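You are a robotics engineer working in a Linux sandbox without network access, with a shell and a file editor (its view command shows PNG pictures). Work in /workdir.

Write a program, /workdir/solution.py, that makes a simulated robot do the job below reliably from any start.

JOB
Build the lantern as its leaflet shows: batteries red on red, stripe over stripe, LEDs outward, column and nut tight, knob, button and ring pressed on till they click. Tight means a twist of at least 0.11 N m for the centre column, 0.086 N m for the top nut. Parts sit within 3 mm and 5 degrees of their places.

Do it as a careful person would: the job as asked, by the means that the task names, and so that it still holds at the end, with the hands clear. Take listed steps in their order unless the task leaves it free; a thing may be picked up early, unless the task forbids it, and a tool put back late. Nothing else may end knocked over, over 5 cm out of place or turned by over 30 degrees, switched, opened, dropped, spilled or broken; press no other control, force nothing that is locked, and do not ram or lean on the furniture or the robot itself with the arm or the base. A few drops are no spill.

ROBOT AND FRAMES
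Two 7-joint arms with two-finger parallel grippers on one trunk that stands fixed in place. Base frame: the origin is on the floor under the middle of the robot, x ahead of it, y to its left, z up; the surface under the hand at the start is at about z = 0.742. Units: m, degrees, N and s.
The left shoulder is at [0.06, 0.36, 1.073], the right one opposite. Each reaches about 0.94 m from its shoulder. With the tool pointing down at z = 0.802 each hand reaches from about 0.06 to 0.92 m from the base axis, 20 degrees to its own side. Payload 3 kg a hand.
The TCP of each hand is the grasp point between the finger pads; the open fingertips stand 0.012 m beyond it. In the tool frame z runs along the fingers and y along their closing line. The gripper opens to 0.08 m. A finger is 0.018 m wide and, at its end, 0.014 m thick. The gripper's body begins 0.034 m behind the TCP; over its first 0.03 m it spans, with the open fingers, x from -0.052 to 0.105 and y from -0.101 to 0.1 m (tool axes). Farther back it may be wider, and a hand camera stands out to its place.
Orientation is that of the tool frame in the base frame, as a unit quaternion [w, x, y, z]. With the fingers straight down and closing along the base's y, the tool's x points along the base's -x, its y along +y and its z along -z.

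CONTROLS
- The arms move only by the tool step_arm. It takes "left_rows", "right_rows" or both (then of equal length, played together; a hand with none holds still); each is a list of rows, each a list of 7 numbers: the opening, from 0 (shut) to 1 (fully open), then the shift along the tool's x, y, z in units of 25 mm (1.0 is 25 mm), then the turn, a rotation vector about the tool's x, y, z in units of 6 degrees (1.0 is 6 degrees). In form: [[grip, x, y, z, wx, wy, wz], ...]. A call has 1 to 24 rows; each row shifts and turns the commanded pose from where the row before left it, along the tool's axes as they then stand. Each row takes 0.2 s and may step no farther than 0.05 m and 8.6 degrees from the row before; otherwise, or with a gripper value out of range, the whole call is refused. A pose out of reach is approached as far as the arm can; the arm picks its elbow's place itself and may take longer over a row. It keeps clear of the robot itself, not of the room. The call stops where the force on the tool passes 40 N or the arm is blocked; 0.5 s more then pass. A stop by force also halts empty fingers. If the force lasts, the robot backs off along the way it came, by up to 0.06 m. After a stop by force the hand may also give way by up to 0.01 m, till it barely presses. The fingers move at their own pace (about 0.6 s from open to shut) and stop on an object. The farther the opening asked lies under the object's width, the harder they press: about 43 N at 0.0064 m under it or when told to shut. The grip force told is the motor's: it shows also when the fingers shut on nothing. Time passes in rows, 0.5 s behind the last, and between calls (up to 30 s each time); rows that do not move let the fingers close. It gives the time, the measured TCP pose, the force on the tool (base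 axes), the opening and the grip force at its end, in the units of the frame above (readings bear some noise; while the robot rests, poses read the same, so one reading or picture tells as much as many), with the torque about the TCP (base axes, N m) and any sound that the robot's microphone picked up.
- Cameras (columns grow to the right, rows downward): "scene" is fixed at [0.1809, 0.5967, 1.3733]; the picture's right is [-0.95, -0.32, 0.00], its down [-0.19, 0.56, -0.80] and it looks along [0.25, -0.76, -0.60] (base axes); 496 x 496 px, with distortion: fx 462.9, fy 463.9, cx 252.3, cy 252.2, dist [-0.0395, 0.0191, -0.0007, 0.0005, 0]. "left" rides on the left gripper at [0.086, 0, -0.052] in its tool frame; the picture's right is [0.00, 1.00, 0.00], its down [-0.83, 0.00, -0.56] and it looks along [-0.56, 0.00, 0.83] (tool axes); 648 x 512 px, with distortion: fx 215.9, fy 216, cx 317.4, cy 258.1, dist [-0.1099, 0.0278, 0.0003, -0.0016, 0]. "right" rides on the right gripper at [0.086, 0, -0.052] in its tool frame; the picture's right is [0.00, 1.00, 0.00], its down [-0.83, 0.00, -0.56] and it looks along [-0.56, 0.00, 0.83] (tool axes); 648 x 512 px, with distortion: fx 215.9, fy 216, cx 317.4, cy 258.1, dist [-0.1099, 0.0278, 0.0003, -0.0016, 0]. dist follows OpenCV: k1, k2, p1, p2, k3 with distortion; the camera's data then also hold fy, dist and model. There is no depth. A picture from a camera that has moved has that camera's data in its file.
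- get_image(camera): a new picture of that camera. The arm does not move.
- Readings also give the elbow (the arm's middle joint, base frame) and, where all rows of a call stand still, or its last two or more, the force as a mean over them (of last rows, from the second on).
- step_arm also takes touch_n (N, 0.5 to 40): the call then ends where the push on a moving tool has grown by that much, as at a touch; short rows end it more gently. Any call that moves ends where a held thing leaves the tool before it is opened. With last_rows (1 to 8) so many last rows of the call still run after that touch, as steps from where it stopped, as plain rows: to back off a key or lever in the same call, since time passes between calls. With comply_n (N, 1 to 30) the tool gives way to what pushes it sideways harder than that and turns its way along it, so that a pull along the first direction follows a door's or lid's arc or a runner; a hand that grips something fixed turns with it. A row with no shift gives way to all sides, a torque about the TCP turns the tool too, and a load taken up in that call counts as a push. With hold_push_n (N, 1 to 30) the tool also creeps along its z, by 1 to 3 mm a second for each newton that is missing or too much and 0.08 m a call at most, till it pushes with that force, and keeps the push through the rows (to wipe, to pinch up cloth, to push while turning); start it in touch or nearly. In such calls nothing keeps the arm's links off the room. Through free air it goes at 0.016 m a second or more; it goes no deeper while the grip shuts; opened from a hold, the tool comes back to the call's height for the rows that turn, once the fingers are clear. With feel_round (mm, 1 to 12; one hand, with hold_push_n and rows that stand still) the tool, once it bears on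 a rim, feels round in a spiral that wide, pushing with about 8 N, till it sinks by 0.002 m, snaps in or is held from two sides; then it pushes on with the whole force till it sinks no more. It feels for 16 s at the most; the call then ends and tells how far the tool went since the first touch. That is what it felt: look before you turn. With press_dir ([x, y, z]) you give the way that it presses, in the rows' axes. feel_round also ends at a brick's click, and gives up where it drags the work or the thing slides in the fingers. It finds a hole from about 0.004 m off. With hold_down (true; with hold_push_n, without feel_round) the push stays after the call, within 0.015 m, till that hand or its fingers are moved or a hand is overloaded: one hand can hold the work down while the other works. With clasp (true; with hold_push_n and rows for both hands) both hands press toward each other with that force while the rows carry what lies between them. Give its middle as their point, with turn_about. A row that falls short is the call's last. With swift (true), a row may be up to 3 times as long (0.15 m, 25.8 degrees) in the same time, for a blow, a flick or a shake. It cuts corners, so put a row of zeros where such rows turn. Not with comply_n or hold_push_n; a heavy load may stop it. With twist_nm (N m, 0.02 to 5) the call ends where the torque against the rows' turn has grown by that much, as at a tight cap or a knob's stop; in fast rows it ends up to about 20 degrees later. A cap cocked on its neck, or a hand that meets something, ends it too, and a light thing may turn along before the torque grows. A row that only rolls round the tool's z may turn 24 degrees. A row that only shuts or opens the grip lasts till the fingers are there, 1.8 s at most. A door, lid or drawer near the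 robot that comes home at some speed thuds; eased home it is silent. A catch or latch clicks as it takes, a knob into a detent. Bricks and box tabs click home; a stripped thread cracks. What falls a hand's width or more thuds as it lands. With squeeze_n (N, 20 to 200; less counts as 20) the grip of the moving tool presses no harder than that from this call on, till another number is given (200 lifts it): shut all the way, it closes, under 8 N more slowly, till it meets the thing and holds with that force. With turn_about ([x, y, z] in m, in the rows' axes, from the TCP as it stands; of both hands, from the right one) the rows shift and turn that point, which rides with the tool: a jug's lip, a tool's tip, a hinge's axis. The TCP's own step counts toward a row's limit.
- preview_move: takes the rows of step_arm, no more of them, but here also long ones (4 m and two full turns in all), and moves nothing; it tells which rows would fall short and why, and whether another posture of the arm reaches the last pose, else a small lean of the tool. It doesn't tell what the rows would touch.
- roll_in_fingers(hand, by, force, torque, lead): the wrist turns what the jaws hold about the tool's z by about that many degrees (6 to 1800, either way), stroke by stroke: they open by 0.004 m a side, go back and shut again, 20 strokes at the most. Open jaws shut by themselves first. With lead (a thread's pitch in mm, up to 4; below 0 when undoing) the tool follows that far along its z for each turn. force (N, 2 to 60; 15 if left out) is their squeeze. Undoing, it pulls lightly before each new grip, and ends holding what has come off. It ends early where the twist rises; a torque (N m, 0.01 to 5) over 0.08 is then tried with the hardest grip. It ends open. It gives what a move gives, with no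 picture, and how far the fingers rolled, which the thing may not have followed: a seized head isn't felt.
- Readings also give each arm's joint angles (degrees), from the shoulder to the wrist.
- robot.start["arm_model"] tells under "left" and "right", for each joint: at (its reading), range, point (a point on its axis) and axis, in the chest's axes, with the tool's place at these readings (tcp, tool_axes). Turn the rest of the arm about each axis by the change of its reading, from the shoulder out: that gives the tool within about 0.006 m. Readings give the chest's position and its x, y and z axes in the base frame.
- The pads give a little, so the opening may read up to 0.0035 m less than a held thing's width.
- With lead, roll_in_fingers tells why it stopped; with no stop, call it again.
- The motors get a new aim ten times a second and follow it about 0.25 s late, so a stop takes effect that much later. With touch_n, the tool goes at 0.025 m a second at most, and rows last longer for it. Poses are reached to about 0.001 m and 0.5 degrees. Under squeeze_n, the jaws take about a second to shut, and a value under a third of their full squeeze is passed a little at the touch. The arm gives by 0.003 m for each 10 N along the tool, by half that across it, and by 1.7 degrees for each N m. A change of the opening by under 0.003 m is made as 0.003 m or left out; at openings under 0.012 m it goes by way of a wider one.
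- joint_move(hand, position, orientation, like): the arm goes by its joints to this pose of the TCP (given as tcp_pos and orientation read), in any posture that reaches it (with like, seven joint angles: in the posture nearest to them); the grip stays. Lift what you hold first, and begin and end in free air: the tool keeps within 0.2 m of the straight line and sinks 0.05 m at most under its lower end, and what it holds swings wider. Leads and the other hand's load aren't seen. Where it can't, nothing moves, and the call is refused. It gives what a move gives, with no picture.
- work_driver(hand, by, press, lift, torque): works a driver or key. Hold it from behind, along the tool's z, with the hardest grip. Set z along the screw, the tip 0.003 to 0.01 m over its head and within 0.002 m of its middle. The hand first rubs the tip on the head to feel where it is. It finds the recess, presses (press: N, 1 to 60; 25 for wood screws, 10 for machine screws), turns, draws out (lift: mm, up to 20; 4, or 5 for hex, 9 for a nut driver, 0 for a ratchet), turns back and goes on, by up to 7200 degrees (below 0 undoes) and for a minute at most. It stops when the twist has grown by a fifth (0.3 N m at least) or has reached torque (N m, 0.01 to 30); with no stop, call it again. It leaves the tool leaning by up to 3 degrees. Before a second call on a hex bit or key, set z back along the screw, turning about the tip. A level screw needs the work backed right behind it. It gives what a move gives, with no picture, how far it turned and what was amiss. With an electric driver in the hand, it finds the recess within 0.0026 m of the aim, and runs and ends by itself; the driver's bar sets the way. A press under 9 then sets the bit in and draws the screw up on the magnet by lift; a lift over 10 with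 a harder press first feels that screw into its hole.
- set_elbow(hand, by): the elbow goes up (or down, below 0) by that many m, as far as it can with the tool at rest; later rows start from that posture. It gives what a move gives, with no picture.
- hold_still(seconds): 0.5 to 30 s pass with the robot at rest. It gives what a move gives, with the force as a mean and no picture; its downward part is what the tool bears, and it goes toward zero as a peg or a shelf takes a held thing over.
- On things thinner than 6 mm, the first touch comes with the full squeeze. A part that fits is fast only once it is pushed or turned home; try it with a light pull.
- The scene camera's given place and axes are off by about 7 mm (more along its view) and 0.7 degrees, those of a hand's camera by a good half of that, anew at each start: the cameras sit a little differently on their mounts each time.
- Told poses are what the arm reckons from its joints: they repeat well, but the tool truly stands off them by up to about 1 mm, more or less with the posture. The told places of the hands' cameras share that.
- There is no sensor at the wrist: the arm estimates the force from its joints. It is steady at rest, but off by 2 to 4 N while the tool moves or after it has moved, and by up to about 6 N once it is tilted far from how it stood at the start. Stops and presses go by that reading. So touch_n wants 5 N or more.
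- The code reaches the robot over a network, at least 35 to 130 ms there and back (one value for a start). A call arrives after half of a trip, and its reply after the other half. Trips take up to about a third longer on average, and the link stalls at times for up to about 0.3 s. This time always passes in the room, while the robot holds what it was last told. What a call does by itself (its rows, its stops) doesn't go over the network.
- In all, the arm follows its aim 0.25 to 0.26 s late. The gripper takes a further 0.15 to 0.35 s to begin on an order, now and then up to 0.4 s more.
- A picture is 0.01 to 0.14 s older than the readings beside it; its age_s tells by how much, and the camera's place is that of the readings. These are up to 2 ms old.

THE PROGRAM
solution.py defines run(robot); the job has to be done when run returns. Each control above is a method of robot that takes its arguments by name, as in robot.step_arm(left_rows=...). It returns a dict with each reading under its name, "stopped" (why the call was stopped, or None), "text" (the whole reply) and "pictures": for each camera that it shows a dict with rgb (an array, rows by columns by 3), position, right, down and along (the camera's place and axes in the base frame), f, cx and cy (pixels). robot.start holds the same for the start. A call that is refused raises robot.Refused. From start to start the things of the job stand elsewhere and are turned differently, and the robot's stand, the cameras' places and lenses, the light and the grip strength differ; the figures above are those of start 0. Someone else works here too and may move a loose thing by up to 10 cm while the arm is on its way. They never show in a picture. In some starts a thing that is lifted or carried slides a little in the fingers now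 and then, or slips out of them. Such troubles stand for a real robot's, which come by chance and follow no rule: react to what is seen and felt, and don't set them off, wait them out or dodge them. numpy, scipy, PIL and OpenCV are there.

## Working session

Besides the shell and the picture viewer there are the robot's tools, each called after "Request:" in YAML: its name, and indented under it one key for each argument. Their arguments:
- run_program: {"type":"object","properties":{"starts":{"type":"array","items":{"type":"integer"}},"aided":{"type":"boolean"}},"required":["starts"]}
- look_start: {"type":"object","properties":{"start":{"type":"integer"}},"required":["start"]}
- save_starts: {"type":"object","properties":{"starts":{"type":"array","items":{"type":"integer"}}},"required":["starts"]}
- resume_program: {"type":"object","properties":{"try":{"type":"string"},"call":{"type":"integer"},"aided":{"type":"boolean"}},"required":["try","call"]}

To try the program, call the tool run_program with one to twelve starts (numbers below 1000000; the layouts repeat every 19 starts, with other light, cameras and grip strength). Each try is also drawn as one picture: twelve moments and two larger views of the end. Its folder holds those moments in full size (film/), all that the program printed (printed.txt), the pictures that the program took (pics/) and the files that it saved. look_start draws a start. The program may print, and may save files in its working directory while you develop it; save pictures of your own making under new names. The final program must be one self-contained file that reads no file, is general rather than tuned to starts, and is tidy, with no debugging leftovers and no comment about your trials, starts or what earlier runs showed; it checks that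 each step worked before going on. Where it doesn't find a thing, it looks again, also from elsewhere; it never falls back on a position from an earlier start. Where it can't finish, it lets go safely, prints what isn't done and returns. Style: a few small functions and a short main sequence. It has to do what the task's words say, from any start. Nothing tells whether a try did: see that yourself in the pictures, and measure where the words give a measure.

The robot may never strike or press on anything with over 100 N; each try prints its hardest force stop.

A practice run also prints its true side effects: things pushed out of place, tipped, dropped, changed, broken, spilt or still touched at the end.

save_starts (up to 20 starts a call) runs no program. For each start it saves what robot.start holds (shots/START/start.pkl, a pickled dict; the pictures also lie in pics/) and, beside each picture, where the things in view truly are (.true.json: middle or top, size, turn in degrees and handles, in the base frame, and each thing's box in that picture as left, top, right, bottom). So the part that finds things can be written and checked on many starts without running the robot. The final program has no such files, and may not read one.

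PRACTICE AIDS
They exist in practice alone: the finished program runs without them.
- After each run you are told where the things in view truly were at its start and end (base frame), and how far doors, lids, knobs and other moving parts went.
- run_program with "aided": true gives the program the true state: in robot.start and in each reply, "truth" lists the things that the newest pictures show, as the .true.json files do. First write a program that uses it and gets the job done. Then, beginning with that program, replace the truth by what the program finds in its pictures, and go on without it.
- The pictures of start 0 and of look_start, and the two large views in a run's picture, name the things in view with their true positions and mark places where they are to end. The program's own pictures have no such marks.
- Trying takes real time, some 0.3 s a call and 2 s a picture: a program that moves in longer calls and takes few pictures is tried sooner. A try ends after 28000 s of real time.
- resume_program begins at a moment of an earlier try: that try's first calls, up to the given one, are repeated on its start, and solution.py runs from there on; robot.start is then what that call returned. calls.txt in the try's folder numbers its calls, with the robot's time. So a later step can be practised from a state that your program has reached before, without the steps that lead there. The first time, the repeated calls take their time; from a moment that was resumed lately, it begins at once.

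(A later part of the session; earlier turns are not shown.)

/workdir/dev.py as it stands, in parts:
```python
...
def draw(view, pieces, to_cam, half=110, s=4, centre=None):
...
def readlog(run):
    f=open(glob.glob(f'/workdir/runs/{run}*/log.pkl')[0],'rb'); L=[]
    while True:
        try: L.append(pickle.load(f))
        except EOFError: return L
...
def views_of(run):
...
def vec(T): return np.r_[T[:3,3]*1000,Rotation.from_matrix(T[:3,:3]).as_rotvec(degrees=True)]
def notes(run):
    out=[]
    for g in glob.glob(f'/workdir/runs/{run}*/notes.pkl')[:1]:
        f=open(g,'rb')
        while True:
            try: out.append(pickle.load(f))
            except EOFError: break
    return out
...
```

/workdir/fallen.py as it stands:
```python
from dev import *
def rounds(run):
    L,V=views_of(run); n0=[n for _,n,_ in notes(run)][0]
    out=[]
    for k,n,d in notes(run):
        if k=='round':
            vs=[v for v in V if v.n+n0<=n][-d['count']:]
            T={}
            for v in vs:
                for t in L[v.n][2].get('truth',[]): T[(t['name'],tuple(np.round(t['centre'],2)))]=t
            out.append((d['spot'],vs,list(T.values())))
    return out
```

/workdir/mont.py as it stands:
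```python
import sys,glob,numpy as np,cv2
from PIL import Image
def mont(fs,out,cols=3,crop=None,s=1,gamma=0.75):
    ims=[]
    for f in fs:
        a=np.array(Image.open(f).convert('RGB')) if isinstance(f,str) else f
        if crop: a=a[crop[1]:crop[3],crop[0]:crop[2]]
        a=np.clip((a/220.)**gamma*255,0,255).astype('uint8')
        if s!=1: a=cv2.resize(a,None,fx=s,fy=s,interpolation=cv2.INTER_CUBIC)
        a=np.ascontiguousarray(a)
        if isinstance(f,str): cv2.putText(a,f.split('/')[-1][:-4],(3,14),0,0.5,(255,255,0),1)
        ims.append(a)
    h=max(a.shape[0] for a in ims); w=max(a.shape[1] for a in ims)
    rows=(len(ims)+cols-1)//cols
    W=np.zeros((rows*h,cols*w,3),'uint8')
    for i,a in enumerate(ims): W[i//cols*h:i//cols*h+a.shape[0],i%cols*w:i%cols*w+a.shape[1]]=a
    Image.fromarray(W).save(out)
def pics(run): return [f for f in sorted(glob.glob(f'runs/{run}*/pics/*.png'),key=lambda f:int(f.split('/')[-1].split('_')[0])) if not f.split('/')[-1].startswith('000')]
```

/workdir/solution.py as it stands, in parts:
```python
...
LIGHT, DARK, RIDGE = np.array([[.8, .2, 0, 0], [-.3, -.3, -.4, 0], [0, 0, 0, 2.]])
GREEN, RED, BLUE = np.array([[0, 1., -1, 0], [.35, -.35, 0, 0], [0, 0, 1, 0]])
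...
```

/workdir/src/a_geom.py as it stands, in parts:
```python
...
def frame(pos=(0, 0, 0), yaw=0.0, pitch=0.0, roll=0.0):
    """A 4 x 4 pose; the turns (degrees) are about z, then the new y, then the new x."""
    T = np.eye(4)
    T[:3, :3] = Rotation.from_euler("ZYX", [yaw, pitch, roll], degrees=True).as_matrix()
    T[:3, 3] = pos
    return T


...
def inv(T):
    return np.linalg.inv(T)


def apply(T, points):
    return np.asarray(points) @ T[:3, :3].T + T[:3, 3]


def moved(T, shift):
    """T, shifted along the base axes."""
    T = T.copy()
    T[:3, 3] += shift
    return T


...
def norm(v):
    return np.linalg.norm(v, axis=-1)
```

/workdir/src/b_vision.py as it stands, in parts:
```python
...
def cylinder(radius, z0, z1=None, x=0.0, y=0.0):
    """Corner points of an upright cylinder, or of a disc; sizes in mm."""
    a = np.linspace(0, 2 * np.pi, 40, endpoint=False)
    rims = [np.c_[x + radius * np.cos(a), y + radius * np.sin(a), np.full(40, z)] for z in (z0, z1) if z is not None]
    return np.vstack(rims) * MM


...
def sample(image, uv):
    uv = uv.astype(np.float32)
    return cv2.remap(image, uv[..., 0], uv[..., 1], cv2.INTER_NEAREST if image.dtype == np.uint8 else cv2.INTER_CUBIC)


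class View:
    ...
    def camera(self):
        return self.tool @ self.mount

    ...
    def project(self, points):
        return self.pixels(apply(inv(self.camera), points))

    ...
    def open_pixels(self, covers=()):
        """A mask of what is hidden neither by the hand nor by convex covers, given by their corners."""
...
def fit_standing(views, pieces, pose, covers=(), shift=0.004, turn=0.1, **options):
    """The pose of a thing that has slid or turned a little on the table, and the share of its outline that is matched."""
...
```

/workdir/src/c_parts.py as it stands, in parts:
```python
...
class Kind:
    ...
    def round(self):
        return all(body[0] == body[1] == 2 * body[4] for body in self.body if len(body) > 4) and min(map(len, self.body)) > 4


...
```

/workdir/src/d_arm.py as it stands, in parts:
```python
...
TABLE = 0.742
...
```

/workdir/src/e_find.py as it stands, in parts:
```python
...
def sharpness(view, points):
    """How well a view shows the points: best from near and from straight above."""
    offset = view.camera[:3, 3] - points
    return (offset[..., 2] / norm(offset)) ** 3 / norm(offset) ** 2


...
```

View /workdir/tmp/m.png

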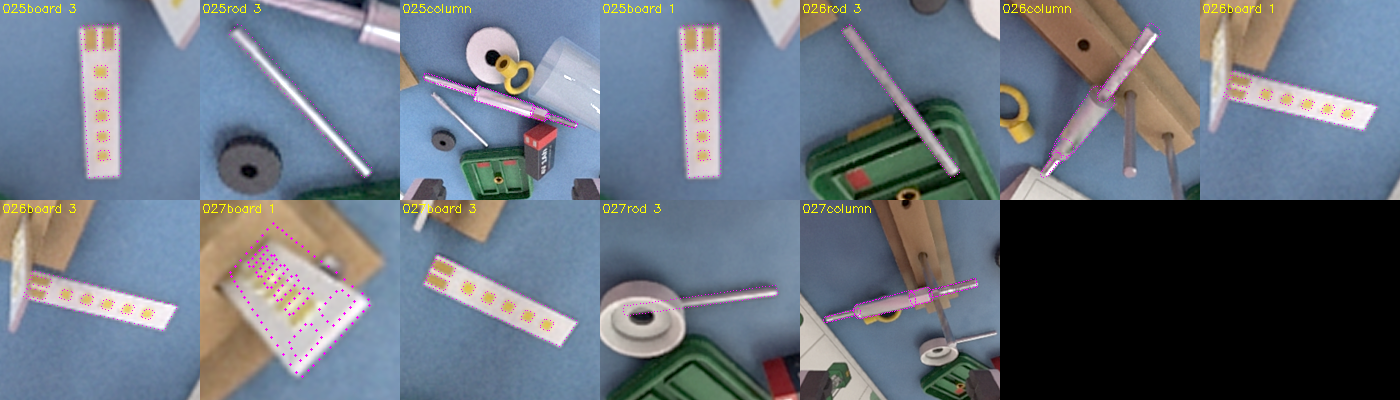

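```bash
cd /workdir && cp tmp/ft2.py ft2.py && python3 ft2.py nut knob battery | grep -v '^fallen' | paste - - | cut -c1-170; grep -h '^load\|^gripped' runs/023_start45/dev.txt runs/023_start47/dev.txt runs/023_start40/dev.txt | cut -c1-75 | awk '{printf "%s | ", $0; if (NR%2==0) print ""}' | grep load | head -50
```

```text
flat? 18 228	025 battery 1 0.39 228 [586.2 -15.1  19.6] tilt 43 low -0.9 [(200, 0, 178), (146, 4, 47), (139, 5, 133)] 9s
flat? 67 74	025 nut 0.48 73 [700.7 -60.8   5.5] tilt 180 low 0.0 [(73, 3, 32), (73, 3, 32), (73, 3, 148)] 4s
flat? 31 36	025 knob 0.33 37 [ 583.1 -109.6   14. ] tilt 19 low 4.8 [(36, 44, 97), (36, 44, 96), (33, 44, 85)] 3s
flat? 176 171	026 battery 1 0.34 171 [485.2 140.2  17.5] tilt 180 low 0.0 [(142, 1, 180), (120, 4, 16), (117, 1, 174)] 10s
flat? 56 50	026 knob 0.45 48 [ 547.9 -226.9    7. ] tilt 0 low 0.0 [(48, 1, 16), (48, 1, 16), (42, 1, 164)] 3s
flat? 148 204	027 battery 1 0.34 204 [481.1  51.3  16.6] tilt 5 low -2.9 [(149, 0, 178), (122, 8, 29), (90, 53, 8)] 9s
gripped base left 2.4 [ 480.   -209.6   766.9     4.5  -179.94   -0.36] [ 4 | load base [-0.46  0.19] [-0.06 -0.15] 0.71 | 
gripped battery 1 left 21.8 [ 623.6   -16.8   773.5  -112.91 -128.02  -10.9 | load battery 1 [-1.73  1.69] [-1.39 -0.08] 0.58 | 
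gripped battery 1 left 64.8 [420.7  119.7  772.   165.76  69.58  -0.18] [   | load battery 1 [-0.7  1.6] [-2.13  0.57] 0.81 | 
load battery 1 [-0.87  1.39] [-0.09  0.86] 0.66 | gripped battery 2 left 64.8 [701.7  173.4  772.5  154.11  92.79   0.18] [   | 
load battery 2 [-0.8   1.79] [-1.98 -0.03] 0.77 | load battery 2 [-0.99  1.57] [-0.18  0.49] 0.63 | 
gripped deck left 50.7 [489.3   -1.9  791.5  174.78  42.08   0.36] [ 17.5   | load deck [-0.19  0.62] [ 0.11 -0.19] 0.69 | 
load deck [-0.21  0.68] [ 0.11 -0.18] 0.71 | gripped button right 12.9 [474.3  172.3  758.5  -46.58 173.75  -0.54] [ 37. | 
load button [ 0.48 -0.51] [-0.2  -0.01] 0.68 | load button [-0.4   0.17] [-0.44  0.02] 0.93 | 
gripped knob right 15.8 [345.5  119.7  759.   -90.5  155.46   0.18] [ 47.5  | load knob [ 2.42 -1.91] [-1.72 -0.02] 0.87 | 
load knob [ 1.27 -1.4 ] [-1.19 -0.06] 0.81 | load knob [ 1.46 -1.7 ] [-1.32 -0.07] 0.81 | 
gripped board 1 left 0.9 [ 590.4   168.4   812.2  -127.12 -127.12   -0.36]  | load board 1 [-1.01 -0.07] [-2.36  0.41] 0.54 | 
load board 1 [0.95 0.9 ] [ 2.34 -0.38] 0.66 | gripped board 2 left 1.5 [590.5  126.6  812.   127.11 127.29   0.  ] [  2.  | 
load board 2 [-2.7  -1.46] [-7.47  3.06] 0.88 | load board 2 [0.   0.09] [ 1.86 -1.14] 0.14 | 
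gripped board 3 left 1.5 [ 589.9    84.2   812.    126.94 -127.3    -0.18]  | load board 3 [ 2.04 -0.42] [5.88 1.41] 0.31 | 
load board 3 [-0.16  0.03] [-0.02  0.23] 0.88 | gripped board 4 left 1.0 [ 590.7    41.    812.4  -127.05 -126.69    0.54]  | 
load board 4 [ 0.53 -0.08] [ 0.11 -3.12] 0.81 | load board 4 [1.24 0.55] [2.7  0.74] 0.42 | 
gripped column right 7.3 [ 615.5  -482.7   907.9    23.59  178.45    0.  ]  | load column [1.32 0.25] [ 0.41 -0.16] 0.62 | 
load column [ 0.59 -0.47] [-0.56  0.08] 0.59 | gripped retainer right 49.0 [ 363.8  -509.4   760.8   -46.97 -173.65   -0.1 | 
load retainer [ 0.58 -0.98] [-0.68  0.17] 0.82 | load retainer [ 0.48 -0.78] [-0.9  -0.17] 0.7 | 
gripped globe right 57.3 [ 716.7  -551.4   832.6    26.06  177.76   -0.18]  | load globe [ 0.68 -0.4 ] [-0.8  -0.66] 0.5 | 
load globe [ 0.37 -1.18] [-0.24  0.43] 0.64 | gripped rod 1 right 4.9 [ 615.2  -309.9   833.6  -127.38  127.02    0.54] [ | 
load rod 1 [-1.01  1.17] [-6.48 -0.03] 0.61 | load rod 1 [0.06 3.01] [-2.32  0.15] 0.58 | 
gripped rod 2 right 4.9 [ 614.7  -352.3   833.7  -127.38  127.02   -0.18] [ | load rod 2 [0.13 0.44] [-0.24 -0.06] 0.59 | 
load rod 2 [1.21 2.01] [-1.79 -0.17] 0.81 | gripped rod 3 right 5.8 [ 614.6  -393.7   832.6  -109.43 -142.49   -0.18] [ | 
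load rod 3 [2.2 2.1] [2.79 0.29] 0.62 | load rod 3 [-0.07 -0.42] [-1.97 -0.09] 0.4 | 
gripped rod 4 right 5.4 [ 615.3  -436.1   833.2    23.74  178.2    -0.18] [ | load rod 4 [0.49 0.63] [-1.77 -0.02] 0.64 | 
load rod 4 [1.85 3.6 ] [ 1.01 -0.01] 0.32 | gripped hood right 35.0 [ 501.3  -480.8   771.7    18.52  178.93   -0.18] [ | 
load hood [ 1.86 -1.9 ] [-0.44  0.41] 0.91 | load hood [ 1.78 -1.4 ] [-0.87  0.14] 0.77 | 
gripped nut right 28.7 [ 422.1  -342.3   758.6     0.72 -180.     -0.  ] [  | load nut [-2.46  1.18] [ 4.5  -0.06] 0.78 | 
load nut [-2.97  1.47] [5.03 0.04] 0.87 | gripped ring right 34.5 [ 637.3  -249.5   757.     83.99 -128.45   22.07] [ | 
load ring [0.33 0.7 ] [-1.47  0.4 ] 0.81 | load ring [ 0.21 -0.59] [2.33 7.23] 0.47 | 
gripped battery 1 left 64.8 [ 692.5   321.    771.7  -170.35  -56.72   -0.  | load battery 1 [-0.16  1.27] [-2.03 -0.16] 0.63 | 
load battery 1 [-0.2   1.23] [-0.65 -0.48] 0.59 | gripped battery 2 right 64.6 [427.1  145.6  771.7  176.54  34.55   0.  ] [  | 
load battery 2 [-0.85  1.21] [-0.46  0.08] 0.71 | load battery 2 [-0.46  1.18] [-0.65 -0.22] 0.58 | 
gripped deck left 50.7 [541.6  314.   791.8   -8.63 179.68  -0.18] [ 22.5   | load deck [-0.35  0.25] [ 0.22 -0.1 ] 0.79 | 
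load deck [4.21 0.38] [-3.15 -0.46] 0.28 | load deck [-0.28 -1.  ] [2.69 4.37] 0.17 | 
gripped battery 1 left 64.6 [656.   280.8  771.9    2.52 179.75   0.  ] [   | load battery 1 [-1.1  1. ] [-1.31  1.25] 0.41 | 
load battery 1 [-1.02  1.41] [-1.04  0.2 ] 0.63 | gripped battery 2 right 64.6 [373.1  165.9  772.3   49.66 172.9    0.18] [  | 
load battery 2 [-0.33  1.26] [-2.7   0.52] 0.84 | load battery 2 [-0.8   1.27] [-0.82  1.03] 0.62 | 
gripped deck left 50.9 [ 474.    334.8   792.3   148.51 -101.71    0.  ] [  | load deck [-0.45  0.64] [0.03 0.06] 0.73 | 
load deck [-0.3   0.55] [0.02 0.06] 0.85 | gripped button left 12.8 [672.4  -22.3  759.6  -24.4  177.76  -0.18] [30.8  | 
load button [ 0.29 -0.56] [-0.31  0.01] 0.39 | load button [ 0.63 -0.79] [-0.61 -0.03] 0.98 | 
gripped knob left 15.7 [687.7  349.6  759.2  173.42  46.5   -0.36] [ -15.8  | load knob [ 3.38 -2.28] [-2.04  0.04] 0.86 | 
load knob [ 3.08 -2.18] [-1.97  0.02] 0.95 | gripped board 1 left 1.0 [ 589.7   367.7   812.1  -126.76  127.48    0.18]  | 
load board 1 [ 0.14 -0.01] [0.06 0.71] 0.31 | load board 1 [1.54 0.88] [ 2.54 -0.17] 0.83 | 
gripped board 2 left 1.0 [589.9  325.6  812.3  127.04 126.87  -0.18] [ -2.9 | load board 2 [-2.84 -1.17] [-7.05  2.52] 0.92 | 
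load board 2 [-1.44 -0.09] [-2.51  1.25] 0.89 | gripped board 3 left 1.6 [589.3  283.3  811.8  126.94 127.3   -0.72] [  0.  | 
load board 3 [-0.63  1.42] [-3.66  2.63] 0.83 | load board 3 [-0.7  0.4] [-2.74  2.75] 0.77 | 
gripped board 4 left 1.6 [590.1  240.7  811.9  127.38 127.02  -0.18] [ -3.1 | load board 4 [-1.73 -0.12] [-5.01  2.65] 0.9 | 
load board 4 [-0.15  0.06] [-0.27 -0.37] 0.26 | gripped column right 7.4 [ 614.8  -283.5   907.9    23.77 -178.42    0.18]  | 
```

```bash
cd /workdir && cat > eval_small.py <<'E'
from dev import *
import os
data={'nut':[],'knob':[],'button':[]}
for run in ['022_start38','022_start40','023_start38','023_start41','023_start45','023_start47','025','026','027','024_start48']:
    try: L,V=views_of(run)
    except Exception as e: print(run,e); continue
    for v in V:
        for t in L[v.n][2].get('truth',[]):
            for k in data:
                if t['name'].endswith(k) and t['tilt']<2 and abs(t['foot_top_z'][0]-TABLE)<0.002:
                    P=frame((*t['centre'][:2],TABLE)); d=norm(v.camera[:3,3]-P[:3,3])
                    if d<0.24 and v.width>0.015 and sample(v.open_pixels(),v.project(apply(P,cylinder(18,5)))[None]).min()>0 and sharpness(v,P[:3,3])*d*d>0.3: data[k].append((run,v,P,t))
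print({k:len(d) for k,d in data.items()},[d[0][3]['size'] for d in data.values()])
def test(k,pieces,label):
    E=[];S=[]
    for run,v,P,t in data[k]:
        Q,sh=fit_standing([v],pieces,moved(P,(0.001,-0.001,0)))
        u=(P[:2,3]-v.camera[:2,3]); u/=norm(u); e=(Q-P)[:2,3]*1000
        E.append((e@u,u[0]*e[1]-u[1]*e[0])); S.append(sh)
    E=np.array(E); print(k,label,'mean',E.mean(0).round(2),'rms',np.sqrt((E**2).mean(0)).round(2),'max',abs(E).max(0).round(1),'share %.2f min %.2f'%(np.mean(S),min(S)))
test('nut',[(cylinder(14.7,0,11),DARK)],'dark')
for r,h in ((14.7,11),(14.2,12),(14.7,12)): test('nut',[(cylinder(r,0,h),GREY)],f'grey {r} {h}')
test('nut',[(cylinder(14.7,0,12),DARK)],'dark 12')
test('nut',[(cylinder(14.7,0,12),DARK),(cylinder(14.4,0,12),GREY)],'both')
test('nut',[(cylinder(14.5,0,12),GREY+DARK),(cylinder(3.6,12),DARK)],'sum hole')
test('nut',[(cylinder(14.5,0,12),GREY),(cylinder(3.6,12),DARK)],'grey hole')
test('nut',[(cylinder(14.5,0,12),GREY+DARK)],'sum')
for c,l in ((DARK,'dark'),(GREY,'grey'),(GREY+DARK,'sum')):
    for r,h in ((8.3,14),(8,14),(8,15)): test('knob',[(cylinder(r,0,h),c)],f'{l} {r} {h}')
for r,h in ((7,13),(6.7,13),(6.7,14)): test('button',[(cylinder(r,0,h),RED)],f'{r} {h}')
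E
python3 eval_small.py
```

```text
{'nut': 1, 'knob': 8, 'button': 6} [[0.03, 0.03, 0.012], [0.017, 0.017, 0.014], [0.014, 0.014, 0.014]]
nut dark mean [-0.33  0.06] rms [0.33 0.06] max [0.3 0.1] share 0.65 min 0.65
nut grey 14.7 11 mean [ 3.63 -0.25] rms [3.63 0.25] max [3.6 0.3] share 0.47 min 0.47
nut grey 14.2 12 mean [0.5  0.18] rms [0.5  0.18] max [0.5 0.2] share 0.52 min 0.52
nut grey 14.7 12 mean [ 3.63 -0.28] rms [3.63 0.28] max [3.6 0.3] share 0.44 min 0.44
nut dark 12 mean [-1.25  0.05] rms [1.25 0.05] max [1.2 0. ] share 0.67 min 0.67
nut both mean [0.36 0.19] rms [0.36 0.19] max [0.4 0.2] share 0.46 min 0.46
nut sum hole mean [-0.46  0.07] rms [0.46 0.07] max [0.5 0.1] share 0.70 min 0.70
nut grey hole mean [0.11 0.19] rms [0.11 0.19] max [0.1 0.2] share 0.65 min 0.65
nut sum mean [2.14 0.26] rms [2.14 0.26] max [2.1 0.3] share 0.59 min 0.59
knob dark 8.3 14 mean [-0.92 -0.11] rms [1.2  0.42] max [2.5 0.8] share 0.99 min 0.93
knob dark 8 14 mean [-0.97 -0.13] rms [1.27 0.33] max [2.6 0.7] share 0.95 min 0.76
knob dark 8 15 mean [-1.42 -0.14] rms [1.74 0.38] max [3.8 0.8] share 0.95 min 0.85
knob grey 8.3 14 mean [-0.04 -0.34] rms [1.33 0.66] max [1.8 1.3] share 0.58 min 0.43
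knob grey 8 14 mean [-0.18 -0.22] rms [1.08 0.5 ] max [1.6 1. ] share 0.68 min 0.49
knob grey 8 15 mean [-0.34 -0.23] rms [1.38 0.51] max [2.5 1. ] share 0.62 min 0.48
knob sum 8.3 14 mean [-0.85 -0.1 ] rms [1.17 0.43] max [2.4 0.8] share 0.99 min 0.94
knob sum 8 14 mean [-0.96 -0.12] rms [1.29 0.35] max [2.7 0.7] share 0.97 min 0.83
knob sum 8 15 mean [-1.53 -0.11] rms [1.91 0.4 ] max [4.1 0.7] share 0.94 min 0.77
button 7 13 mean [-0.07 -0.07] rms [0.28 0.21] max [0.5 0.3] share 0.85 min 0.45
button 6.7 13 mean [ 0.07 -0.01] rms [0.41 0.25] max [0.9 0.3] share 0.82 min 0.45
button 6.7 14 mean [-0.39 -0.04] rms [0.48 0.23] max [0.7 0.3] share 0.84 min 0.44
```

```bash
cd /workdir && grep -n -A32 'plan hood' runs/023_start45/dev.txt | cut -c1-150; python3 - <<'E'
from dev import *
L,V=views_of('023_start45')
S=[(n,d) for k,n,d in notes('023_start45') if k=='state']
n0=[n for n,d in S if d['label']=='hood'][0]
vs=[v for v in V if v.n>n0][:3]
ims=[]
sc=[d for n,d in S if d['label']=='hood'][0]['scene']
for v in vs:
    T=[t for t in L[v.n][2]['truth'] if 'nut' in t['name'] or 'column' in t['name']]; print(v.n,vec(v.tool),[(t['name'],t['centre'],t['tilt']) for t in T])
print(vec(sc['nut']))
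for v in vs[:2]:
    for pieces in ([(cylinder(14.7,0,11),DARK)],[(cylinder(14.5,0,12),GREY),(cylinder(3.6,12),DARK)]):
        Q,sh=fit_standing([v],pieces,sc['nut']); print(vec(Q),sh)
        ims.append(draw(v,pieces,inv(v.camera)@Q,50,3))
ims.append(draw(vs[2],[(cylinder(14.7,0,12),DARK)],inv(vs[2].camera)@vs[2].tool@inv(vs[1].tool)@Q,50,3))
mont(ims,'tmp/m.png',5,gamma=1)
E
```

```text
215:plan hood 1.23
216-see hood [0.79 1.52 1.31] 0.64
217-gripped hood right 35.0 [ 501.3  -480.8   771.7    18.52  178.93   -0.18] [ -6.8  23.   -6.6 143.4  10.3  13.8 -11.1]
218-load hood [ 1.86 -1.9 ] [-0.44  0.41] 0.91
219-load hood [ 1.78 -1.4 ] [-0.87  0.14] 0.77
220-lantern deck [0.2  0.54 0.11] 0.93
221-lower hood [0. 0.] True high -0.2 [-0.24  0.07] [ 2.1  0.8 -1.3] [ 22.8  -6.9  14.5 155.7   3.3  30.8   3. ]
222-   truth [('ern base', [381, -120], 1.0, 0, 0), ('ern hood', [381, -120], 154.0, 0, 131)] mine [ 381.89 -119.93    1.63]
223-== state hood call 541 t 1090 cpu 22
224-plan nut 0.68
225-see nut [2.44 0.09 0.22] 0.59
226-gripped nut right 28.7 [ 422.1  -342.3   758.6     0.72 -180.     -0.  ] [  3.2  18.5  -0.2 159.4   0.8   2.1   1.7]
227-load nut [-2.46  1.18] [ 4.5  -0.06] 0.78
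228-load nut [-2.97  1.47] [5.03 0.04] 0.87
229-lantern hood [-1.13 -0.11 -0.  ] 0.65
230-lower nut [0. 0.] True high 16.6 [-0.27  0.66] [ 1.5 -0.1 -0.4] [ 22.5 -13.   14.8 154.3   6.1  38.7   0.2]
231-lower nut [-1.2  0. ] True high 16.8 [0.25 0.09] [ 2.   0.4 -1.5] [ 22.3 -13.4  15.2 154.8   5.5  38.1   1.2]
232-lower nut [1.2 0. ] True high 14.5 [0.61 0.52] [ 3.3  0.3 -1.3] [ 22.2 -12.4  15.2 154.    5.2  38.4   0.9]
233-lower nut [ 0. -1.] True high 15.2 [0.9  1.41] [ 1.   0.8 -1.5] [ 22.2 -13.   15.2 154.7   5.3  37.6   1.3]
234-lower nut [0. 1.] True high 16.5 [-0.04  0.21] [ 1.9  0.1 -0.9] [ 22.3 -13.1  15.3 154.5   5.5  38.4   1.4]
235-lower nut [-1.2 -1. ] True high 16.3 [-0.48  0.54] [1.2 0.7 0.2] [ 22.3 -13.5  15.2 155.1   5.6  37.7   1.2]
236-lower nut [-1.2  1. ] True high 16.4 [-0.22  0.74] [ 0.7  1.3 -0.3] [ 22.3 -13.3  15.3 154.7   5.6  38.4   1.4]
237-lower nut [ 1.2 -1. ] True high 14.8 [0.78 0.77] [ 1.1  0.4 -0.7] [ 22.1 -12.5  15.1 154.3   5.3  38.    0.7]
238-lower nut [1.2 1. ] True high 16.2 [-0.76  0.38] [ 1.5 -0.8 -0.3] [ 22.3 -13.   15.3 154.4   5.5  38.3   0.9]
239-lower nut [-2.4  0. ] True high 19.2 [ 0.47 -0.37] [ 0.9  0.2 -0.7] [ 22.3 -13.9  15.  154.8   5.7  38.8   0.5]
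240-lower nut [2.4 0. ] True high 2.8 [1.09 0.69] [2.2 0.4 0.8] [ 21.9 -10.5  15.4 154.5   4.8  35.8   1.2]
241-roll nut [ 380.   -121.7   924.4   100.04  148.81    0.  ] [  9.1 -12.   29.2 155.6   9.2  35.1  98.2] 821.0 None
242-roll nut [ 380.   -121.3   921.7    99.97  149.41   -0.54] [  9.5 -11.3  28.7 155.2   8.8  35.3  98. ] 541.0 None
243-roll nut [ 380.2  -121.5   919.8   126.31 -127.75    1.44] [ 26.5  -9.9  10.9 155.5   1.6  34.4 -53.4] 776.0 the twist at the wrist rose to the to
244-home? nut 0.1
245-tighten nut 28.7 True 6.3 [ 379.9  -121.3   915.7    39.94 -175.4    -0.  ] stopped in row 5 (right hand): the torque grew by the amount asked; th
246-tighten nut 28.4 True 21.0 [ 380.6  -121.2   914.2    -7.56  179.73    0.  ] stopped in row 12 (right hand): the torque grew by the amount asked; 
247-turn [-1.75 -1.27  0.    0.    0.   -3.48] 0.94
544 [ 418.9  -342.4   808.3     0.18 -180.     -0.  ] [('centre column', [0.381, -0.12, 0.837], 0), ('top nut', [0.42, -0.343, 0.748], 0)]
550 [ 422.1  -342.3   758.6     0.72 -180.     -0.  ] [('centre column', [0.381, -0.12, 0.837], 0), ('top nut', [0.42, -0.342, 0.748], 0)]
554 [ 437.3   -86.2   967.9    49.11 -173.05   -0.18] [('centre column', [0.381, -0.12, 0.837], 0), ('top nut', [0.435, -0.088, 0.958], 0)]
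[ 419.57 -342.77  742.      0.      0.      0.05]
[ 422.01 -342.67  742.      0.      0.      0.27] 0.5898972153663635
[ 420.1 -342.8  742.     0.     0.     0.2] 0.6466797590255737
[ 419.99 -342.22  742.      0.      0.      0.19] 0.6041204333305359
[ 419.35 -342.19  742.      0.      0.      0.72] 0.5255407094955444
```

View /workdir/tmp/m.png

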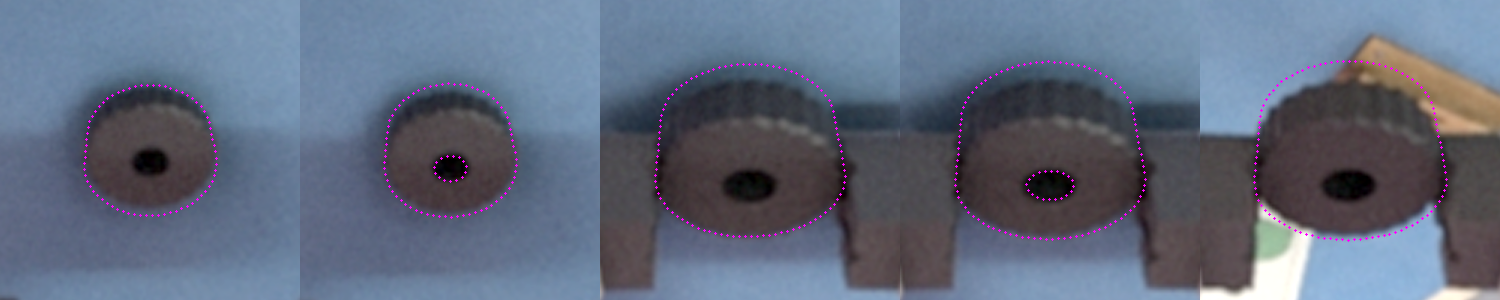

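```bash
cd /workdir && python3 - <<'E'
from dev import *
L,V=views_of('023_start45')
S=[(n,d) for k,n,d in notes('023_start45') if k=='state']
n0=[n for n,d in S if d['label']=='hood'][0]
vs=[v for v in V if v.n>n0][:3]
P=frame((0.42,-0.3424,TABLE)); res=[]
for r in (14,14.3,14.6,15):
  for z0 in (0,2,3,4,5):
    for z1 in (11,12,13):
      for col in (DARK,GREY+DARK):
        pieces=[(cylinder(r,z0,z1),col),(cylinder(3.6,z1),DARK)]
        out=[fit_standing([v],pieces,p) for v,p in zip(vs,(P,P,vs[2].tool@inv(vs[1].tool)@P))]
        res.append((np.mean([o[1] for o in out]),r,z0,z1,col is DARK,[((o[0]-p)[:2,3]*1000).round(1).tolist() for o,p in zip(out,(P,P,vs[2].tool@inv(vs[1].tool)@P))]))
for x in sorted(res,key=lambda x:-x[0])[:8]: print(x)
E
python3 - <<'E'
import glob,json
from PIL import Image
import numpy as np
print(glob.glob('/workdir/tmp/*leaf*')[:5])
E
```

```text
(np.float64(0.9181116620699564), 14, 5, 13, False, [[-1.2, -0.3], [-2.4, -0.1], [-2.1, -1.3]])
(np.float64(0.9083050688107809), 14.6, 5, 12, False, [[-0.7, -0.5], [-1.5, -0.0], [-1.3, -0.8]])
(np.float64(0.9064766764640808), 14.6, 3, 11, False, [[0.4, -0.4], [0.3, 0.1], [0.1, 0.2]])
(np.float64(0.9029594858487447), 14.3, 4, 12, False, [[-0.4, -0.4], [-1.0, 0.0], [-1.0, -0.5]])
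(np.float64(0.9001740217208862), 15, 4, 11, False, [[0.1, -0.5], [-0.1, 0.1], [-0.1, -0.1]])
(np.float64(0.8881745338439941), 14, 3, 12, False, [[-0.1, -0.4], [-0.4, -0.0], [-0.5, -0.3]])
(np.float64(0.8866382042566935), 14.3, 2, 11, False, [[0.7, -0.3], [0.9, 0.1], [0.5, 0.5]])
(np.float64(0.8846549789110819), 14.3, 5, 13, False, [[-1.2, -0.5], [-2.3, -0.1], [-1.6, -1.0]])
[]
```

```bash
cd /workdir && python3 - <<'E'
from dev import *
import collections
c=collections.Counter()
for run in glob.glob('runs/02[2-4]*'):
    for n,kw,r in readlog(run[5:]):
        if r.get('stopped'):
            import re
            c[re.sub(r'[\d.]+','N',r['stopped'])[:200]]+=1
for k,v in c.most_common(): print(v,k)
E
cat offplan.py | head -40
```

```text
65 stopped in row N (left hand): the force on the tool changed by as much as was asked; the commanded pose now lies on the row's line, as far along as the tool got
59 stopped in row N (right hand): the force on the tool changed by as much as was asked; the commanded pose now lies on the row's line, as far along as the tool got
8 stopped in row N (right hand): the torque grew by the amount asked; the commanded pose is now the measured one
4 the twist at the wrist rose to the torque asked for
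3 stopped in row N (left hand): the held thing left the tool; the commanded pose is now the measured one
2 stopped in row N (right hand): the held thing left the tool; the commanded pose is now the measured one
1 stopped in row N (left hand): the force on the tool passed its limit at N N (the readings are from after the stop); the commanded pose is now the measured one
from dev import *
import dev
START=readlog('011')[0][2]
class R: start=START
def one(f):
    S0,M=pickle.load(open(f,'rb')); s=int(f.split('start')[1][:-4])%19
    out=['%2d '%s]
    dev.log=lambda *a: out.append(' [shift %s %s %.2f]'%(a[1],a[2][:2].round(),a[3])) if a[0]=='shift' else None
    B=Bench(R); B.scene.update(S0); t0=time.time()
    if 'knob' not in B.scene: B.scene['knob']=frame((0.73,-0.3,TABLE))
    def take(B,name,way): B.arm=way.arm; B.load=Load(name,inv(way.grip),0); out.append('|%s %s%.2f'%(name[:3],way.arm.side[0],way.worth))
    def let_go(B,pose): B.scene[B.load.name]=pose; B.load=None
    dev.take=take; dev.let_go=let_go; dev.lower=lambda *a:None; B.travel=lambda g:None; B.check_load=lambda:None
    for a in B.arms: a.probe=lambda *a:None
    if 'move' in sys.argv: dev.shift(B,'base')
    make_room(B,'base')
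    try:
      for st in STEPS[1:]:
        name,places=st[1:3]; snug=st[3] if len(st)>3 else ('deck',) if st[0] is press_on else ()
        put(B,name,places,snug)
    except Trouble as e: out.append(str(e))
    print(''.join(o for o in out if not (o[0]=='|' and float(o[-4:])>0.8)),'%.0fs'%(time.time()-t0),flush=True)
from multiprocessing import Pool
cv2.setNumThreads(1)
with Pool(2) as P: P.map(one,sorted(glob.glob('tmp/det_*.pkl')),1)
```

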